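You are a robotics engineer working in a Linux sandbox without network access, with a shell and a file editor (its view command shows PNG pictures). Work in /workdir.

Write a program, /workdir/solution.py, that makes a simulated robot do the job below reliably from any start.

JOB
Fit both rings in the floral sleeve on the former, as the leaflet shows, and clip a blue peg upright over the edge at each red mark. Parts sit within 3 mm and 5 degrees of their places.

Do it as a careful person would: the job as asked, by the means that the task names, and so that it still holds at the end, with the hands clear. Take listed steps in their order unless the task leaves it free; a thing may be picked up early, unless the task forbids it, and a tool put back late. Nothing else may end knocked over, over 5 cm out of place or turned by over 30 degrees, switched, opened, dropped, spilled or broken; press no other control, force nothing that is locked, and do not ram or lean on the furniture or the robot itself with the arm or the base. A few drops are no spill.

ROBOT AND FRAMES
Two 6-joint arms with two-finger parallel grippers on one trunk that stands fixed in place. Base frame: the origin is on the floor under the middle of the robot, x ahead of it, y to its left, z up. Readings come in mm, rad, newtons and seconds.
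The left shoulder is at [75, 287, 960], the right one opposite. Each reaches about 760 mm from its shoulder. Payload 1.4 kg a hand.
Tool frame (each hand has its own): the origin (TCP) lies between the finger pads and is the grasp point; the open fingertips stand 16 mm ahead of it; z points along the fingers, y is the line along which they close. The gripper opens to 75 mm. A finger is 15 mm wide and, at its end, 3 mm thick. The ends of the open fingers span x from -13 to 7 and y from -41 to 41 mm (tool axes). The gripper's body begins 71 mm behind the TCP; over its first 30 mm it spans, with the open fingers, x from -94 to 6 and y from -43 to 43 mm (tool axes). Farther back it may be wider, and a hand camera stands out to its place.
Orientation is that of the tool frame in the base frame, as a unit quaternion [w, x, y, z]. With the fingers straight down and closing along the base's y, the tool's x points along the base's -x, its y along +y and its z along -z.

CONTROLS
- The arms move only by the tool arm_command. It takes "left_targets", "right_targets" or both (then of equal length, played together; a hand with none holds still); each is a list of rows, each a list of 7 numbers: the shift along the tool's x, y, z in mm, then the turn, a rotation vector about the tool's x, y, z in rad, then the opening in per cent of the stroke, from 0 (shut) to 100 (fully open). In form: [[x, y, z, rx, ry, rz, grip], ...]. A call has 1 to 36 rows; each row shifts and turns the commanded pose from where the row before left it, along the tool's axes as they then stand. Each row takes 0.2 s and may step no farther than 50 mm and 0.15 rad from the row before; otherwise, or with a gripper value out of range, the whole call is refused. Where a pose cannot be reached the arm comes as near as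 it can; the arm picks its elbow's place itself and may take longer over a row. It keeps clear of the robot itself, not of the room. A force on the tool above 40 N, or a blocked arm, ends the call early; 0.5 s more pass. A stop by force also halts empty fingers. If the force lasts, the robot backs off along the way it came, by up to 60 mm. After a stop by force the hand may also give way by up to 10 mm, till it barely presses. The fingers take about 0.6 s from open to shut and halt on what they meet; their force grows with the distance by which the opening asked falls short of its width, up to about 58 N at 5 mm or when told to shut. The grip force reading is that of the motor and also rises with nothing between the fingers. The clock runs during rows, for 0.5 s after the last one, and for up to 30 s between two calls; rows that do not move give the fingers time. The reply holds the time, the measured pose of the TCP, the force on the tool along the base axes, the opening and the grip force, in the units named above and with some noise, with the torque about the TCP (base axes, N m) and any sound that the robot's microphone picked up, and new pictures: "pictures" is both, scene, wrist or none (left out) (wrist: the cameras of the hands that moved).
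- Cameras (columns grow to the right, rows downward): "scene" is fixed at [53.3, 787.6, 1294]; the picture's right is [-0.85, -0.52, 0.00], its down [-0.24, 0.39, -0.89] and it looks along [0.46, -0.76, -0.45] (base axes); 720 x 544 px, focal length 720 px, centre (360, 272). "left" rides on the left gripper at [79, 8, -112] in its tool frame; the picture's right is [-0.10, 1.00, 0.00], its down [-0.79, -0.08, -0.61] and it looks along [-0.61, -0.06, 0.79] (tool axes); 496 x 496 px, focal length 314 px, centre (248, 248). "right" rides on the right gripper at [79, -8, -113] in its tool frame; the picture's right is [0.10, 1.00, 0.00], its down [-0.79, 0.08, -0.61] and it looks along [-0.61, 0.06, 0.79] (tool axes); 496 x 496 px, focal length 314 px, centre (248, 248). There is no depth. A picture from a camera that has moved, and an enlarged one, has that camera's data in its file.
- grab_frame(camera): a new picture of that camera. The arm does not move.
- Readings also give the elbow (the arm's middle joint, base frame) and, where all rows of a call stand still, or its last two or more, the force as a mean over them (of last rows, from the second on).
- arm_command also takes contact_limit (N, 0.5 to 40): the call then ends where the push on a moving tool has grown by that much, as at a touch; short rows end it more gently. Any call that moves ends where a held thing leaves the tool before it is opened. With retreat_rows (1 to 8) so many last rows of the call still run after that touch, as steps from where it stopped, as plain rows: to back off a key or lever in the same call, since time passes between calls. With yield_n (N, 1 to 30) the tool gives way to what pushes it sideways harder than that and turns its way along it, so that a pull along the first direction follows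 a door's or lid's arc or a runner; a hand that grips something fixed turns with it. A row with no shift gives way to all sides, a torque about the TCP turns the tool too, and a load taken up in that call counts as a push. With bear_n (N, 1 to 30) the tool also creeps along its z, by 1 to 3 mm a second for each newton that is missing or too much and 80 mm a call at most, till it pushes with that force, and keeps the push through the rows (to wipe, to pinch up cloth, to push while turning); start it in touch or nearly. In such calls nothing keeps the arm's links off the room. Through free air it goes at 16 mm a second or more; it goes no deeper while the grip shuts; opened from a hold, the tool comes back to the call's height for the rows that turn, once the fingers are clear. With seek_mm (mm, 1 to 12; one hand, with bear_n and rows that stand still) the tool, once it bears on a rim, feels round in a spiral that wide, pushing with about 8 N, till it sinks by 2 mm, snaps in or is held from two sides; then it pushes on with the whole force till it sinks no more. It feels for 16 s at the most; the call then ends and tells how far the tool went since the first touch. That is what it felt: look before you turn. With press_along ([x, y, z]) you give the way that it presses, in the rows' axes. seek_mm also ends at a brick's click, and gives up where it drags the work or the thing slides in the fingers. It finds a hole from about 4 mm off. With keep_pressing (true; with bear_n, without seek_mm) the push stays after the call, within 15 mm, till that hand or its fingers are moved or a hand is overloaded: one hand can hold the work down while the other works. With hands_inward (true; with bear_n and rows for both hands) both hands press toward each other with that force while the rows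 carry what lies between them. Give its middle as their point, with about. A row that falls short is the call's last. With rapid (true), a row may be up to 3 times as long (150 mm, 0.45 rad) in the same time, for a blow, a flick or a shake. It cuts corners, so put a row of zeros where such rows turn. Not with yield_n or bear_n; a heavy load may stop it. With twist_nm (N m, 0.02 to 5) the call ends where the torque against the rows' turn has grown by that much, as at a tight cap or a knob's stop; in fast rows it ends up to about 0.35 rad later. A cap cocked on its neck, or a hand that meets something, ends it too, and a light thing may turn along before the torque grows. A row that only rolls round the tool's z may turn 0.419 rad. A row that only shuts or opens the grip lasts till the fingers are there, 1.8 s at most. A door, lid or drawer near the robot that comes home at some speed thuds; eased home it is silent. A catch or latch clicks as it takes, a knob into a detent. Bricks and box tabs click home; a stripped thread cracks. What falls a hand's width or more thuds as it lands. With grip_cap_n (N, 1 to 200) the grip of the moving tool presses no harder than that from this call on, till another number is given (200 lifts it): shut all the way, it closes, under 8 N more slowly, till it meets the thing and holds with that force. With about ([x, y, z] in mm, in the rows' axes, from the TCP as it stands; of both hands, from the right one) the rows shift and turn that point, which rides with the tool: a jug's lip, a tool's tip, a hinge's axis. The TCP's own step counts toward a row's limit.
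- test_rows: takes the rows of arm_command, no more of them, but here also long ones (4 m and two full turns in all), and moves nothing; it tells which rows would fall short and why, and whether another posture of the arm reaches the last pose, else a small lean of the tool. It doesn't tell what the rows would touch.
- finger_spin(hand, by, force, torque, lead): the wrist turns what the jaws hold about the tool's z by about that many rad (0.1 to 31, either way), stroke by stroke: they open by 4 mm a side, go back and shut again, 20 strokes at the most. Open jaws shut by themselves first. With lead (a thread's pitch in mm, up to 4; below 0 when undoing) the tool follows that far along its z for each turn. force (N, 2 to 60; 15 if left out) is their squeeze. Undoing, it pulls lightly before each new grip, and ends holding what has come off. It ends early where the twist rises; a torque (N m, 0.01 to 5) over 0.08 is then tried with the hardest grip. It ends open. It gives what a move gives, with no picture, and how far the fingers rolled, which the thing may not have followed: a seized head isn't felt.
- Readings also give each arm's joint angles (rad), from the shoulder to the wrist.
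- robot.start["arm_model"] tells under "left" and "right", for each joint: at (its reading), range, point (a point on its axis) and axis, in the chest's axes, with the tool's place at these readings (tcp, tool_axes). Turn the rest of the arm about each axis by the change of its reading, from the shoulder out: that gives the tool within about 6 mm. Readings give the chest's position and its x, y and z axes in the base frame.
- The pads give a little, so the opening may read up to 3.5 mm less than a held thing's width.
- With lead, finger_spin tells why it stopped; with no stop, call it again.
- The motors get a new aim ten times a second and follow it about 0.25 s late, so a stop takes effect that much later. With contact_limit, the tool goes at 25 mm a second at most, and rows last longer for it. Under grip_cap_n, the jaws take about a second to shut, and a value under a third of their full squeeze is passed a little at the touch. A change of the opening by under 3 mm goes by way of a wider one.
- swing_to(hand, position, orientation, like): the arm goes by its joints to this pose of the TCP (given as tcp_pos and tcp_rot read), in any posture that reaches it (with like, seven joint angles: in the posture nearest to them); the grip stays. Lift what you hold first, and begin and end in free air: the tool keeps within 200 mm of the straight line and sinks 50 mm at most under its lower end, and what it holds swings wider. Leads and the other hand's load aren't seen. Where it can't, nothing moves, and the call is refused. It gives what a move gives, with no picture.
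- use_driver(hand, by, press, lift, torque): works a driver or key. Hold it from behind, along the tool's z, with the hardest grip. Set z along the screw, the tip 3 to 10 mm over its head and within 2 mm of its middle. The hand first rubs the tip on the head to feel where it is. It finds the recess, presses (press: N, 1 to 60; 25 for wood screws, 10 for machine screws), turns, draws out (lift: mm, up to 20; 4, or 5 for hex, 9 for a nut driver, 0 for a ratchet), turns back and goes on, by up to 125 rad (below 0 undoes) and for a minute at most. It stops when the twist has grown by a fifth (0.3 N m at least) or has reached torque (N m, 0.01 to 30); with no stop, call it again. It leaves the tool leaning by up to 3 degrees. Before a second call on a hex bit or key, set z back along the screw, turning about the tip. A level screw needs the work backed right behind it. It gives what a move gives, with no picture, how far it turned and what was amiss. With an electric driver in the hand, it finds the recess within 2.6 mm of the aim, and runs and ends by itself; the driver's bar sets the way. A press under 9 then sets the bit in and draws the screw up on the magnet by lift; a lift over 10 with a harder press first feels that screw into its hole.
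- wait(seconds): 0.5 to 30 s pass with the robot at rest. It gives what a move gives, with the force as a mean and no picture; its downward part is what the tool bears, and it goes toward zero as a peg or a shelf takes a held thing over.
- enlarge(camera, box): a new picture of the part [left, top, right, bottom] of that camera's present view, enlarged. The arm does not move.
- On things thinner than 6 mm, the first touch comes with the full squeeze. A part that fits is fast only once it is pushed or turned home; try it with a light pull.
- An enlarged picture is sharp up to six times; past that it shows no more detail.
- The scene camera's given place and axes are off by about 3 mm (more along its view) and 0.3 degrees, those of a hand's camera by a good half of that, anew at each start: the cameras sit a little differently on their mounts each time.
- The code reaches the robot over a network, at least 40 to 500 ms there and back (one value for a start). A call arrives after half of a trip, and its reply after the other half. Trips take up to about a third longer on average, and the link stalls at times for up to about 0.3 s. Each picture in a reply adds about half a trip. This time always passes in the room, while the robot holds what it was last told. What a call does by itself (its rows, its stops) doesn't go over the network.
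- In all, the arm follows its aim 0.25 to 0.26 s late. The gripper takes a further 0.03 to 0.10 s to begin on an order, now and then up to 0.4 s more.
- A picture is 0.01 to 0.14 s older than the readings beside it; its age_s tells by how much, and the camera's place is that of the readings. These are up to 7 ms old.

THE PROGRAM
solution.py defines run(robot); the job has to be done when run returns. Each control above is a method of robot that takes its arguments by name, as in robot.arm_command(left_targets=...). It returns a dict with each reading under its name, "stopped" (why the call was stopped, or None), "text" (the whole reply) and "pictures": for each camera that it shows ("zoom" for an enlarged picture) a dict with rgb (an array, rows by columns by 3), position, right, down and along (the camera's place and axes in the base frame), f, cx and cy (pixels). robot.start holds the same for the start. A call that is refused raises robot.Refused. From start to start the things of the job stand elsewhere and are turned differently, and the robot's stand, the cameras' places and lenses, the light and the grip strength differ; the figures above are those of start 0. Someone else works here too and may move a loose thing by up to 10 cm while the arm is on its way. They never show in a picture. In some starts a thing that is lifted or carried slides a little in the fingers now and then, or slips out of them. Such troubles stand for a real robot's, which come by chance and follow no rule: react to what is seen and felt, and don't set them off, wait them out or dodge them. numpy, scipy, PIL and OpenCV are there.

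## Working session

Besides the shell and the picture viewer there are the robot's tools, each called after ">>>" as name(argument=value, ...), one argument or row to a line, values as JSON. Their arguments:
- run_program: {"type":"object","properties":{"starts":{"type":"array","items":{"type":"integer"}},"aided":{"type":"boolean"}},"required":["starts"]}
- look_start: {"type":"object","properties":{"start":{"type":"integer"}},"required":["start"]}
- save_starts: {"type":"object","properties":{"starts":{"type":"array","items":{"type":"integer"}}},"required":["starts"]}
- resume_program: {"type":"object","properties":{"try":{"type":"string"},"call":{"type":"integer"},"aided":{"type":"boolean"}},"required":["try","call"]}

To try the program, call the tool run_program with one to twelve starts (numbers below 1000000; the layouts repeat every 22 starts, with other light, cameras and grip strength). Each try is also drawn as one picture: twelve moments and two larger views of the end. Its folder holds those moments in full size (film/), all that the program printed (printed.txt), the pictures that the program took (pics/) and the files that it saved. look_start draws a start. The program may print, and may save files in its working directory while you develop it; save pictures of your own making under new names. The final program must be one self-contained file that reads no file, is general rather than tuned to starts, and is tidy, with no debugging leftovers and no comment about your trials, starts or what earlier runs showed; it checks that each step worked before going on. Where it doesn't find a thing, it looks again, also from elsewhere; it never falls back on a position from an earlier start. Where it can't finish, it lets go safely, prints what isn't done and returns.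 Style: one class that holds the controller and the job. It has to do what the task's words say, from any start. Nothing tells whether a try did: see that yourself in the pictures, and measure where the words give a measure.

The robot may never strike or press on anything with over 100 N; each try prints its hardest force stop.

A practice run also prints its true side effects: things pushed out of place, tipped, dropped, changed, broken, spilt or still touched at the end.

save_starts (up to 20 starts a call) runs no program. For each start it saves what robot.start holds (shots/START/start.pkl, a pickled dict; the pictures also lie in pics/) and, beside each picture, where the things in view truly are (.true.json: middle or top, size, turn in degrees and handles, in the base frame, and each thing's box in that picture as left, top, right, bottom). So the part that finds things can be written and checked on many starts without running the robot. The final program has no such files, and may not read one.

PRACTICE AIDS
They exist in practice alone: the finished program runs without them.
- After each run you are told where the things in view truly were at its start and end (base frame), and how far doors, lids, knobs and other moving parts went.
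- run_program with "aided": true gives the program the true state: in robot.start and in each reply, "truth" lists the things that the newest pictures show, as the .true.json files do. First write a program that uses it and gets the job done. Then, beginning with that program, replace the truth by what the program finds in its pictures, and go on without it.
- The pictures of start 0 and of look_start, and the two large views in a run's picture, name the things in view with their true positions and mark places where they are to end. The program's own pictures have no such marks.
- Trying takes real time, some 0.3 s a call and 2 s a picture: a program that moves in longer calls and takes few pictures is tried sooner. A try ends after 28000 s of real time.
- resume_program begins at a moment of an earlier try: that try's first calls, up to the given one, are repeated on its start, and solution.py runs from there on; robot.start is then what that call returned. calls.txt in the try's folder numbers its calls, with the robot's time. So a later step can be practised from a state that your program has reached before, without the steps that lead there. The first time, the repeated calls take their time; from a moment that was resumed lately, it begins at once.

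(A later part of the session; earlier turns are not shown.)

>>> run_program(
  starts=[3,13,0,1],
  aided=true,
)

```text
start 3: the program ran to its end; ended at 555 s after 444 calls; force stops 0; side effects: none; picture: runs/044_start3/film.png
truly, at the start (base frame, mm): plain ring middle [429.0, 235.0, 767.0], turned -90.0 degrees; floral sleeve middle [534.0, 80.0, 807.0], turned -90.0 degrees; spoked ring middle [529.0, -350.0, 773.0], turned -90.0 degrees; blue peg middle [362.0, -246.0, 806.0], turned 0.0 degrees; blue peg middle [362.0, -277.0, 806.0], turned 0.0 degrees; blue peg middle [362.0, -308.0, 806.0], turned 0.0 degrees; blue peg middle [362.0, -339.0, 806.0], turned 0.0 degrees; blue peg middle [362.0, -370.0, 806.0], turned 0.0 degrees; blue peg middle [362.0, -401.0, 806.0], turned 0.0 degrees; blue peg middle [362.0, -432.0, 806.0], turned 0.0 degrees; blue peg middle [362.0, -463.0, 806.0], turned 0.0 degrees; blue peg middle [362.0, -494.0, 806.0], turned 0.0 degrees; blue peg lever middle [354.0, -339.0, 803.0], turned to 9.7 degrees (shut 0.0, open 15.0); blue peg lever middle [354.0, -308.0, 803.0], turned to 9.7 degrees (shut 0.0, open 15.0); blue peg lever middle [354.0, -370.0, 803.0], turned to 9.7 degrees (shut 0.0, open 15.0); blue peg lever middle [354.0, -277.0, 803.0], turned to 9.7 degrees (shut 0.0, open 15.0)
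truly, at the end (base frame, mm): floral sleeve middle [534.0, -108.0, 830.0], turned -130.0 degrees; spoked ring middle [534.0, -109.0, 888.0], turned -91.0 degrees; blue peg middle [474.0, -59.0, 904.0], turned 56.0 degrees; blue peg middle [521.0, -32.0, 906.0], turned 60.0 degrees; blue peg middle [573.0, -42.0, 905.0], turned 35.0 degrees; blue peg middle [607.0, -83.0, 905.0], turned -23.0 degrees; blue peg middle [607.0, -136.0, 905.0], turned 39.0 degrees; blue peg middle [571.0, -177.0, 906.0], turned -157.0 degrees; blue peg middle [519.0, -186.0, 905.0], turned 154.0 degrees; blue peg middle [473.0, -159.0, 905.0], turned 98.0 degrees; blue peg middle [456.0, -109.0, 905.0], turned 79.0 degrees; blue peg lever middle [521.0, -178.0, 903.0], turned to 11.0 degrees (shut 0.0, open 15.0); blue peg lever middle [480.0, -64.0, 901.0], turned to 12.5 degrees (shut 0.0, open 15.0); blue peg lever middle [522.0, -40.0, 903.0], turned to 11.6 degrees (shut 0.0, open 15.0); blue peg lever middle [568.0, -171.0, 903.0], turned to 10.6 degrees (shut 0.0, open 15.0); blue peg lever middle [479.0, -154.0, 903.0], turned to 11.3 degrees (shut 0.0, open 15.0)
truly, parts that move: blue peg lever turns from 0 (shut) to 15 (open) degrees: 9.7 at the start, 9.5 to 9.7 on the way, 9.5 at the end; blue peg lever turns from 0 (shut) to 15 (open) degrees: 9.7 at the start, 9.5 to 9.7 on the way, 9.5 at the end; blue peg lever turns from 0 (shut) to 15 (open) degrees: 9.7 at the start, 9.5 to 9.7 on the way, 9.5 at the end; blue peg lever turns from 0 (shut) to 15 (open) degrees: 9.7 at the start, 9.6 to 9.7 on the way, 9.6 at the end; blue peg lever turns from 0 (shut) to 15 (open) degrees: 9.7 at the start, 9.6 to 9.7 on the way, 9.6 at the end; blue peg lever turns from 0 (shut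) to 15 (open) degrees: 9.6 at the start, 9.5 to 9.6 on the way, 9.5 at the end; blue peg lever turns from 0 (shut) to 15 (open) degrees: 9.6 at the start, 9.6 to 9.6 on the way, 9.6 at the end; blue peg lever turns from 0 (shut) to 15 (open) degrees: 9.6 at the start, 9.5 to 9.6 on the way, 9.5 at the end
an arm was stopped: stopped in row 11 (left hand): the arm was blocked (hand on something outside); the commanded pose is now the measured one

start 13: the program ran to its end; ended at 605 s after 504 calls; force stops 0; side effects: pg sleeve is still touched; picture: runs/044_start13/film.png
truly, at the start (base frame, mm): plain ring middle [529.0, 285.0, 767.0], turned -90.0 degrees; floral sleeve middle [710.0, 136.0, 807.0], turned 165.0 degrees; spoked ring middle [629.0, -300.0, 773.0], turned -90.0 degrees; blue peg middle [462.0, -196.0, 806.0], turned 0.0 degrees; blue peg middle [462.0, -227.0, 806.0], turned 0.0 degrees; blue peg middle [462.0, -258.0, 806.0], turned 0.0 degrees; blue peg middle [462.0, -289.0, 806.0], turned 0.0 degrees; blue peg middle [462.0, -320.0, 806.0], turned 0.0 degrees; blue peg middle [462.0, -351.0, 806.0], turned 0.0 degrees; blue peg middle [462.0, -382.0, 806.0], turned 0.0 degrees; blue peg middle [462.0, -413.0, 806.0], turned 0.0 degrees; blue peg middle [462.0, -444.0, 806.0], turned 0.0 degrees; blue peg lever middle [454.0, -444.0, 803.0], turned to 9.7 degrees (shut 0.0, open 15.0); blue peg lever middle [454.0, -413.0, 803.0], turned to 9.7 degrees (shut 0.0, open 15.0); blue peg lever middle [454.0, -382.0, 803.0], turned to 9.7 degrees (shut 0.0, open 15.0); blue peg lever middle [454.0, -351.0, 803.0], turned to 9.7 degrees (shut 0.0, open 15.0)
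truly, at the end (base frame, mm): floral sleeve middle [635.0, -59.0, 830.0], turned 99.0 degrees; spoked ring middle [635.0, -59.0, 888.0], turned -91.0 degrees; blue peg middle [575.0, -8.0, 905.0], turned -44.0 degrees; blue peg middle [623.0, 18.0, 906.0], turned 14.0 degrees; blue peg middle [675.0, 8.0, 906.0], turned 8.0 degrees; blue peg middle [708.0, -34.0, 906.0], turned -27.0 degrees; blue peg middle [707.0, -88.0, 906.0], turned -16.0 degrees; blue peg middle [671.0, -128.0, 906.0], turned 12.0 degrees; blue peg middle [619.0, -136.0, 904.0], turned 148.0 degrees; blue peg middle [574.0, -108.0, 907.0], turned 86.0 degrees; blue peg middle [556.0, -58.0, 905.0], turned 59.0 degrees; blue peg lever middle [621.0, -128.0, 902.0], turned to 10.9 degrees (shut 0.0, open 15.0); blue peg lever middle [581.0, -14.0, 903.0], turned to 12.4 degrees (shut 0.0, open 15.0); blue peg lever middle [625.0, 11.0, 903.0], turned to 12.1 degrees (shut 0.0, open 15.0); blue peg lever middle [668.0, -121.0, 904.0], turned to 9.9 degrees (shut 0.0, open 15.0); blue peg lever middle [564.0, -58.0, 902.0], turned to 12.0 degrees (shut 0.0, open 15.0)
truly, parts that move: blue peg lever turns from 0 (shut) to 15 (open) degrees: 9.7 at the start, 9.7 to 9.7 on the way, 9.7 at the end; blue peg lever turns from 0 (shut) to 15 (open) degrees: 9.7 at the start, 9.7 to 9.7 on the way, 9.7 at the end; blue peg lever turns from 0 (shut) to 15 (open) degrees: 9.7 at the start, 9.7 to 9.7 on the way, 9.7 at the end; blue peg lever turns from 0 (shut) to 15 (open) degrees: 9.7 at the start, 9.5 to 9.7 on the way, 9.5 at the end; blue peg lever turns from 0 (shut) to 15 (open) degrees: 9.7 at the start, 9.5 to 9.7 on the way, 9.5 at the end; blue peg lever turns from 0 (shut) to 15 (open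) degrees: 9.7 at the start, 9.5 to 9.7 on the way, 9.5 at the end; blue peg lever turns from 0 (shut) to 15 (open) degrees: 9.7 at the start, 9.5 to 9.7 on the way, 9.5 at the end; blue peg lever turns from 0 (shut) to 15 (open) degrees: 9.7 at the start, 9.5 to 9.7 on the way, 9.5 at the end
fit_sleeve: the sleeve is not in its place
an arm was stopped: stopped in row 11 (left hand): the arm was blocked (hand on something outside); the commanded pose is now the measured one

start 0: the program ran to its end; ended at 703 s after 447 calls; force stops 0; side effects: none; picture: runs/044_start0/film.png
truly, at the start (base frame, mm): plain ring middle [529.0, 385.0, 767.0], turned -90.0 degrees; floral sleeve middle [634.0, 230.0, 807.0], turned -90.0 degrees; spoked ring middle [629.0, -200.0, 773.0], turned -90.0 degrees; blue peg middle [462.0, -96.0, 806.0], turned 0.0 degrees; blue peg middle [462.0, -127.0, 806.0], turned 0.0 degrees; blue peg middle [462.0, -158.0, 806.0], turned 0.0 degrees; blue peg middle [462.0, -189.0, 806.0], turned 0.0 degrees; blue peg middle [462.0, -220.0, 806.0], turned 0.0 degrees; blue peg middle [462.0, -251.0, 806.0], turned 0.0 degrees; blue peg middle [462.0, -282.0, 806.0], turned 0.0 degrees; blue peg middle [462.0, -313.0, 806.0], turned 0.0 degrees; blue peg middle [462.0, -344.0, 806.0], turned 0.0 degrees; blue peg lever middle [454.0, -344.0, 803.0], turned to 9.7 degrees (shut 0.0, open 15.0); blue peg lever middle [454.0, -313.0, 803.0], turned to 9.7 degrees (shut 0.0, open 15.0); blue peg lever middle [454.0, -282.0, 803.0], turned to 9.7 degrees (shut 0.0, open 15.0); blue peg lever middle [454.0, -251.0, 803.0], turned to 9.7 degrees (shut 0.0, open 15.0)
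truly, at the end (base frame, mm): floral sleeve middle [635.0, 41.0, 830.0], turned -131.0 degrees; spoked ring middle [634.0, 40.0, 888.0], turned -91.0 degrees; blue peg middle [574.0, -9.0, 906.0], turned -37.0 degrees; blue peg middle [707.0, 12.0, 905.0], turned -34.0 degrees; blue peg middle [623.0, 117.0, 905.0], turned 90.0 degrees; blue peg middle [575.0, 91.0, 903.0], turned 165.0 degrees; blue peg middle [675.0, 107.0, 907.0], turned 47.0 degrees; blue peg middle [709.0, 65.0, 906.0], turned -3.0 degrees; blue peg middle [672.0, -28.0, 905.0], turned 28.0 degrees; blue peg middle [620.0, -36.0, 904.0], turned 2.0 degrees; blue peg middle [557.0, 41.0, 905.0], turned -95.0 degrees; blue peg lever middle [581.0, 86.0, 900.0], turned to 12.2 degrees (shut 0.0, open 15.0); blue peg lever middle [624.0, 110.0, 902.0], turned to 11.8 degrees (shut 0.0, open 15.0); blue peg lever middle [564.0, 40.0, 903.0], turned to 10.8 degrees (shut 0.0, open 15.0); blue peg lever middle [621.0, -29.0, 901.0], turned to 11.3 degrees (shut 0.0, open 15.0); blue peg lever middle [580.0, -4.0, 903.0], turned to 10.3 degrees (shut 0.0, open 15.0)
truly, parts that move: blue peg lever turns from 0 (shut) to 15 (open) degrees: 9.7 at the start, 9.5 to 9.7 on the way, 9.5 at the end; blue peg lever turns from 0 (shut) to 15 (open) degrees: 9.7 at the start, 9.5 to 9.7 on the way, 9.5 at the end; blue peg lever turns from 0 (shut) to 15 (open) degrees: 9.7 at the start, 9.5 to 9.7 on the way, 9.5 at the end; blue peg lever turns from 0 (shut) to 15 (open) degrees: 9.7 at the start, 9.5 to 9.7 on the way, 9.5 at the end; blue peg lever turns from 0 (shut) to 15 (open) degrees: 9.7 at the start, 9.6 to 9.7 on the way, 9.6 at the end; blue peg lever turns from 0 (shut) to 15 (open) degrees: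 9.7 at the start, 9.5 to 9.7 on the way, 9.5 at the end; blue peg lever turns from 0 (shut) to 15 (open) degrees: 9.7 at the start, 9.5 to 9.7 on the way, 9.5 at the end; blue peg lever turns from 0 (shut) to 15 (open) degrees: 9.7 at the start, 9.5 to 9.7 on the way, 9.5 at the end

start 1: the program ran to its end; ended at 575 s after 467 calls; force stops 0; side effects: pg sleeve is still touched; picture: runs/044_start1/film.png
truly, at the start (base frame, mm): plain ring middle [579.0, 285.0, 767.0], turned -90.0 degrees; floral sleeve middle [684.0, 130.0, 807.0], turned -90.0 degrees; spoked ring middle [679.0, -300.0, 773.0], turned -90.0 degrees; blue peg middle [512.0, -196.0, 806.0], turned 0.0 degrees; blue peg middle [512.0, -227.0, 806.0], turned 0.0 degrees; blue peg middle [512.0, -258.0, 806.0], turned 0.0 degrees; blue peg middle [512.0, -289.0, 806.0], turned 0.0 degrees; blue peg middle [512.0, -320.0, 806.0], turned 0.0 degrees; blue peg middle [512.0, -351.0, 806.0], turned 0.0 degrees; blue peg middle [512.0, -382.0, 806.0], turned 0.0 degrees; blue peg middle [512.0, -413.0, 806.0], turned 0.0 degrees; blue peg middle [512.0, -444.0, 806.0], turned 0.0 degrees; blue peg lever middle [504.0, -444.0, 803.0], turned to 9.7 degrees (shut 0.0, open 15.0); blue peg lever middle [504.0, -413.0, 803.0], turned to 9.7 degrees (shut 0.0, open 15.0); blue peg lever middle [504.0, -382.0, 803.0], turned to 9.7 degrees (shut 0.0, open 15.0); blue peg lever middle [504.0, -351.0, 803.0], turned to 9.7 degrees (shut 0.0, open 15.0)
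truly, at the end (base frame, mm): floral sleeve middle [685.0, -59.0, 830.0], turned -122.0 degrees; spoked ring middle [685.0, -60.0, 888.0], turned -86.0 degrees; blue peg middle [621.0, -13.0, 904.0], turned 42.0 degrees; blue peg middle [664.0, 16.0, 905.0], turned 31.0 degrees; blue peg middle [718.0, 11.0, 907.0], turned 12.0 degrees; blue peg middle [756.0, -28.0, 908.0], turned 25.0 degrees; blue peg middle [760.0, -81.0, 907.0], turned -3.0 degrees; blue peg middle [728.0, -124.0, 904.0], turned 35.0 degrees; blue peg middle [675.0, -138.0, 904.0], turned 70.0 degrees; blue peg middle [627.0, -113.0, 905.0], turned 0.0 degrees; blue peg middle [606.0, -64.0, 907.0], turned -53.0 degrees; blue peg lever middle [628.0, -18.0, 902.0], turned to 13.6 degrees (shut 0.0, open 15.0); blue peg lever middle [676.0, -130.0, 902.0], turned to 11.7 degrees (shut 0.0, open 15.0); blue peg lever middle [666.0, 8.0, 903.0], turned to 13.0 degrees (shut 0.0, open 15.0); blue peg lever middle [724.0, -118.0, 902.0], turned to 11.3 degrees (shut 0.0, open 15.0); blue peg lever middle [614.0, -64.0, 904.0], turned to 12.1 degrees (shut 0.0, open 15.0)
truly, parts that move: blue peg lever turns from 0 (shut) to 15 (open) degrees: 9.7 at the start, 9.6 to 9.7 on the way, 9.6 at the end; blue peg lever turns from 0 (shut) to 15 (open) degrees: 9.7 at the start, 9.5 to 9.7 on the way, 9.5 at the end; blue peg lever turns from 0 (shut) to 15 (open) degrees: 9.7 at the start, 9.5 to 9.7 on the way, 9.5 at the end; blue peg lever turns from 0 (shut) to 15 (open) degrees: 9.7 at the start, 9.5 to 9.7 on the way, 9.5 at the end; blue peg lever turns from 0 (shut) to 15 (open) degrees: 9.7 at the start, 9.5 to 9.7 on the way, 9.5 at the end; blue peg lever turns from 0 (shut) to 15 (open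) degrees: 9.7 at the start, 9.5 to 9.7 on the way, 9.5 at the end; blue peg lever turns from 0 (shut) to 15 (open) degrees: 9.7 at the start, 9.6 to 9.7 on the way, 9.6 at the end; blue peg lever turns from 0 (shut) to 15 (open) degrees: 9.7 at the start, 9.6 to 9.7 on the way, 9.6 at the end
an arm was stopped: stopped in row 10 (left hand): the arm was blocked (hand on something outside); the commanded pose is now the measured one
```

```bash
cd /workdir && for n in 3 13 0 1; do echo "=== $n"; sed -n '/##### press/,$p' runs/044_start$n/log.txt | grep -E 'PRESS|TRUE|#####' | cut -c1-260; done; python3 jp.py '044*'
```

```text
=== 3
[424 t514] ##### press
[438 t533] PRESS 0 left F [0.8, 0.9, 0.7] moved [ -0. -11.   7.   5.  -2.   4.] tip [-1.5  0.6  2. ]
[438 t533] PRESS 0 right F [-1.4, -1.1, 0.6] moved [  0. -14.   0.  17.   1.  -4.] tip [-0.   0.1  4.1]
[439 t533] TRUE sleeve [534.0, -108.0, 831.0] ring [ 534. -110.  888.] 0:-0.5 1:+0.5 2:+0.5 3:-0.5 4:+0.5 5:+0.5 6:+0.5 7:+0.5 8:-0.5
[439 t535] PRESS 1 left F [-2.1, 1.2, 5.1] moved [ 1. -6.  8. 10. -0.  2.] tip [-2.4  0.8 -1.9]
[439 t535] PRESS 1 right F [-1.1, -0.9, 1.6] moved [-0. -3.  6. 24.  7. -2.] tip [-1.5 -0.4 -3. ]
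[440 t535] TRUE sleeve [534.0, -108.0, 831.0] ring [ 534. -109.  888.] 0:-0.5 1:+0.5 2:+0.5 3:-1.5 4:+0.5 5:+0.5 6:-0.5 7:+0.5 8:-0.5
[440 t543] PRESS 4 left F [0.3, 0.3, 3.0] moved [-0. -4.  9.  5. -0.  0.] tip [-1.9  1.4 -2.3]
[440 t543] PRESS 4 right F [0.6, -0.1, 2.5] moved [ 1.  2. 10. -3.  3. -0.] tip [-2.3  0.4 -3.4]
[441 t543] TRUE sleeve [534.0, -108.0, 830.0] ring [ 534. -109.  888.] 0:-0.5 1:-0.5 2:-0.5 3:-2.5 4:-0.5 5:-0.5 6:-0.5 7:-0.5 8:-0.5
[441 t550] PRESS 6 left F [1.0, -1.5, 1.3] moved [-3. -6.  6. 17. -4. -3.] tip [-1.2  2.3 -2.9]
[441 t550] PRESS 6 right F [0.3, 0.4, 2.0] moved [-3.  1.  8. 10.  1. -2.] tip [-2.3 -1.1 -3.7]
[442 t550] TRUE sleeve [534.0, -108.0, 830.0] ring [ 534. -109.  888.] 0:-0.5 1:-0.5 2:-0.5 3:-2.5 4:-0.5 5:-0.5 6:-0.5 7:+0.5 8:-0.5
[443 t553] TRUE sleeve [534.0, -108.0, 830.0] ring [ 534. -109.  888.] 0:+0.5 1:-0.5 2:+0.5 3:-1.5 4:-0.5 5:-0.5 6:-0.5 7:+0.5 8:-0.5
[444 t554] TRUE sleeve [534.0, -108.0, 830.0] ring [ 534. -109.  888.] 0:-0.5 1:-0.5 2:+0.5 3:-1.5 4:-0.5 5:-0.5 6:-0.5 7:+0.5 8:-0.5
=== 13
[485 t565] ##### press
[498 t584] PRESS 0 left F [-0.6, 0.2, 1.6] moved [-4. -9.  4.  8. -6.  3.] tip [-0.6  1.7  1.9]
[498 t584] PRESS 0 right F [-1.6, -0.1, 0.6] moved [ -1. -13.   2.  15.  -1.  -2.] tip [-0.4 -0.6  5.2]
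[499 t584] TRUE sleeve [635.0, -58.0, 831.0] ring [635. -60. 888.] 0:+0.5 1:+1.5 2:+0.5 3:+0.5 4:+0.5 5:+1.5 6:-1.5 7:+0.5 8:+0.5
[499 t585] PRESS 1 left F [-0.6, 0.7, 2.6] moved [-3. -3.  4.  8. -6.  3.] tip [-1.1  1.3 -1.9]
[499 t585] PRESS 1 right F [-1.5, -0.2, 3.6] moved [-1. -4.  3. 10. -1. -7.] tip [-0.8 -0.7 -0.3]
[500 t585] TRUE sleeve [635.0, -58.0, 831.0] ring [635. -59. 888.] 0:-0.5 1:+0.5 2:+0.5 3:-0.5 4:-0.5 5:+0.5 6:-1.5 7:-0.5 8:+0.5
[500 t593] PRESS 4 left F [1.0, 0.3, 2.6] moved [-3. -3.  4. 11. -5. -1.] tip [-1.   1.3 -2.2]
[500 t593] PRESS 4 right F [0.2, 0.1, 3.8] moved [ -0.  -4.   9.   2.  -2. -12.] tip [-1.2 -0.1 -0.5]
[501 t593] TRUE sleeve [635.0, -59.0, 830.0] ring [635. -59. 888.] 0:-0.5 1:+0.5 2:+0.5 3:-0.5 4:-0.5 5:+0.5 6:-1.5 7:-0.5 8:+0.5
[501 t601] PRESS 6 left F [-0.3, 1.1, 3.7] moved [-2. -1. -1. 20. -4. -0.] tip [-0.6  0.9 -3.5]
[501 t601] PRESS 6 right F [-1.3, -0.7, 4.5] moved [ -0.  -3.   4.  12.  -2. -10.] tip [-1.1 -0.2 -0.7]
[502 t601] TRUE sleeve [635.0, -59.0, 830.0] ring [635. -59. 888.] 0:+0.5 1:+0.5 2:-0.5 3:-0.5 4:-0.5 5:+1.5 6:-1.5 7:+0.5 8:+0.5
[503 t604] TRUE sleeve [635.0, -58.0, 830.0] ring [635. -59. 888.] 0:+0.5 1:+1.5 2:+0.5 3:+0.5 4:-0.5 5:+1.5 6:-1.5 7:+0.5 8:-0.5
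[504 t604] TRUE sleeve [635.0, -59.0, 830.0] ring [635. -59. 888.] 0:+0.5 1:+0.5 2:+0.5 3:-0.5 4:-0.5 5:+1.5 6:-1.5 7:+0.5 8:+0.5
=== 0
[420 t623] ##### press
[434 t647] PRESS 0 left F [-1.1, 0.5, 1.1] moved [ -2. -13.  10.   3.  -2.   5.] tip [-1.8  1.1  2.6]
[434 t647] PRESS 0 right F [-2.7, -0.8, 0.7] moved [ -0. -18.   5.  14.   3. -13.] tip [ 0.5 -0.4  7.2]
[435 t647] TRUE sleeve [635.0, 41.0, 831.0] ring [635.  40. 889.] 0:+0.5 1:+1.5 2:+0.5 3:-1.5 4:+0.5 5:+1.5 6:-1.5 7:+0.5 8:-0.5
[435 t648] PRESS 1 left F [-1.8, 0.7, 2.9] moved [-3. -4.  9.  6. -4.  1.] tip [-2.4  1.5 -2.6]
[435 t648] PRESS 1 right F [0.1, -0.2, 2.2] moved [-1. -3.  4. 16.  4.  4.] tip [-0.7 -0.6 -1.4]
[436 t648] TRUE sleeve [635.0, 41.0, 831.0] ring [635.  40. 888.] 0:+0.5 1:+1.5 2:-0.5 3:-2.5 4:+0.5 5:+0.5 6:-1.5 7:-0.5 8:-0.5
[436 t656] PRESS 4 left F [-2.1, 1.3, 4.8] moved [-3. -3.  7. 11. -6.  1.] tip [-2.3  1.3 -3.2]
[436 t656] PRESS 4 right F [-3.9, 0.2, 3.6] moved [ -1.  -4.   8.  16.  -3. -11.] tip [-1.6 -0.6 -2. ]
[437 t656] TRUE sleeve [635.0, 41.0, 830.0] ring [635.  40. 888.] 0:+0.5 1:+1.5 2:-0.5 3:-2.5 4:-0.5 5:-0.5 6:-2.5 7:-0.5 8:-1.5
[437 t664] PRESS 6 left F [-1.2, -0.1, 4.0] moved [-2. -1.  6. 13. -4.  1.] tip [-2.2  1.  -4.2]
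[437 t664] PRESS 6 right F [-1.7, -0.5, 2.5] moved [ -0.  -4.   6.  23.  -3. -17.] tip [-1.6 -0.4 -2.4]
[438 t664] TRUE sleeve [635.0, 41.0, 830.0] ring [635.  40. 888.] 0:-0.5 1:+0.5 2:-1.5 3:-3.5 4:-0.5 5:-0.5 6:-2.5 7:-0.5 8:-1.5
[438 t672] PRESS 8 left F [-1.0, 0.5, 3.6] moved [-3.  0.  6. 10. -4. -2.] tip [-2.1  1.5 -4.6]
[438 t672] PRESS 8 right F [-3.0, 0.0, 2.0] moved [ -1.  -3.   3.  30.  -5. -13.] tip [-1.7 -1.  -2.4]
[439 t680] PRESS 8 left F [-1.2, 1.2, 1.8] moved [-2.  1.  3. 13. -6.  3.] tip [-2.   0.7 -4.7]
[439 t680] PRESS 8 right F [-2.0, -1.9, 2.5] moved [ -0.  -0.   1.  23.  -6. -10.] tip [-1.8 -0.4 -2.7]
[440 t680] TRUE sleeve [635.0, 41.0, 829.0] ring [634.  40. 888.] 0:-0.5 1:+0.5 2:-1.5 3:-3.5 4:-0.5 5:+0.5 6:-2.5 7:-0.5 8:-1.5
[440 t688] PRESS 8 left F [-2.4, 0.9, 3.6] moved [ -6.   3.  -3.  22. -13.   2.] tip [-1.2  1.8 -5.2]
[440 t688] PRESS 8 right F [-0.7, -0.2, 1.8] moved [ 0. -4. 12.  5. -1.  3.] tip [-2.2 -0.2 -2.5]
[441 t688] TRUE sleeve [635.0, 41.0, 830.0] ring [634.  40. 888.] 0:+0.5 1:+1.5 2:-0.5 3:-1.5 4:+0.5 5:+0.5 6:-2.5 7:-0.5 8:-1.5
[442 t691] TRUE sleeve [635.0, 41.0, 830.0] ring [634.  40. 888.] 0:+0.5 1:+1.5 2:-0.5 3:-2.5 4:-0.5 5:+0.5 6:-1.5 7:-0.5 8:-0.5
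=== 1
[446 t535] ##### press
[461 t554] PRESS 0 left F [-0.1, 0.7, 0.6] moved [  0. -17.   3.  17.   1.  -2.] tip [-0.6  0.3  5.2]
[461 t554] PRESS 0 right F [-0.1, 0.5, -0.4] moved [ -2. -21.   6.  -1.   1.  -1.] tip [ 0.5 -1.1 10.7]
[462 t554] TRUE sleeve [685.0, -58.0, 831.0] ring [686. -59. 888.] 0:+1.5 1:+0.5 2:+0.5 3:+0.5 4:+2.5 5:+0.5 6:-0.5 7:-1.5 8:+1.5
[462 t556] PRESS 1 left F [-0.6, 1.0, 3.9] moved [ 0. -3.  3. 15.  1. -2.] tip [-1.2  0.4 -2.7]
[462 t556] PRESS 1 right F [-2.1, 0.4, 2.9] moved [ 0. -4.  8.  4.  1.  4.] tip [-1.3 -0.  -1. ]
[463 t556] TRUE sleeve [685.0, -58.0, 831.0] ring [685. -59. 888.] 0:+1.5 1:+0.5 2:+0.5 3:-0.5 4:+2.5 5:+0.5 6:-0.5 7:-1.5 8:+1.5
[463 t563] PRESS 4 left F [-0.7, 0.6, 3.6] moved [ 0. -2.  4. 12.  1. -2.] tip [-1.1  0.6 -2.9]
[463 t563] PRESS 4 right F [-2.8, 0.2, 3.4] moved [-3. -3. 10. -3. -3.  8.] tip [-1.6 -1.6 -1.3]
[464 t563] TRUE sleeve [685.0, -58.0, 830.0] ring [685. -59. 888.] 0:+1.5 1:+0.5 2:-0.5 3:-1.5 4:+1.5 5:-0.5 6:-1.5 7:-1.5 8:+0.5
[464 t571] PRESS 6 left F [-0.8, 0.1, 3.2] moved [-1. -1.  4. 11.  1. -2.] tip [-0.8  1.4 -3.5]
[464 t571] PRESS 6 right F [0.6, -0.7, 1.7] moved [ 0.  1. -3. 16. -8.  2.] tip [-1.8  0.7 -1.7]
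[465 t571] TRUE sleeve [684.0, -58.0, 830.0] ring [685. -59. 888.] 0:+1.5 1:+0.5 2:-0.5 3:-1.5 4:+1.5 5:-0.5 6:-1.5 7:-1.5 8:+0.5
[466 t574] TRUE sleeve [685.0, -59.0, 830.0] ring [685. -60. 888.] 0:+2.5 1:+1.5 2:-0.5 3:-1.5 4:+1.5 5:-0.5 6:-1.5 7:-1.5 8:+1.5
```

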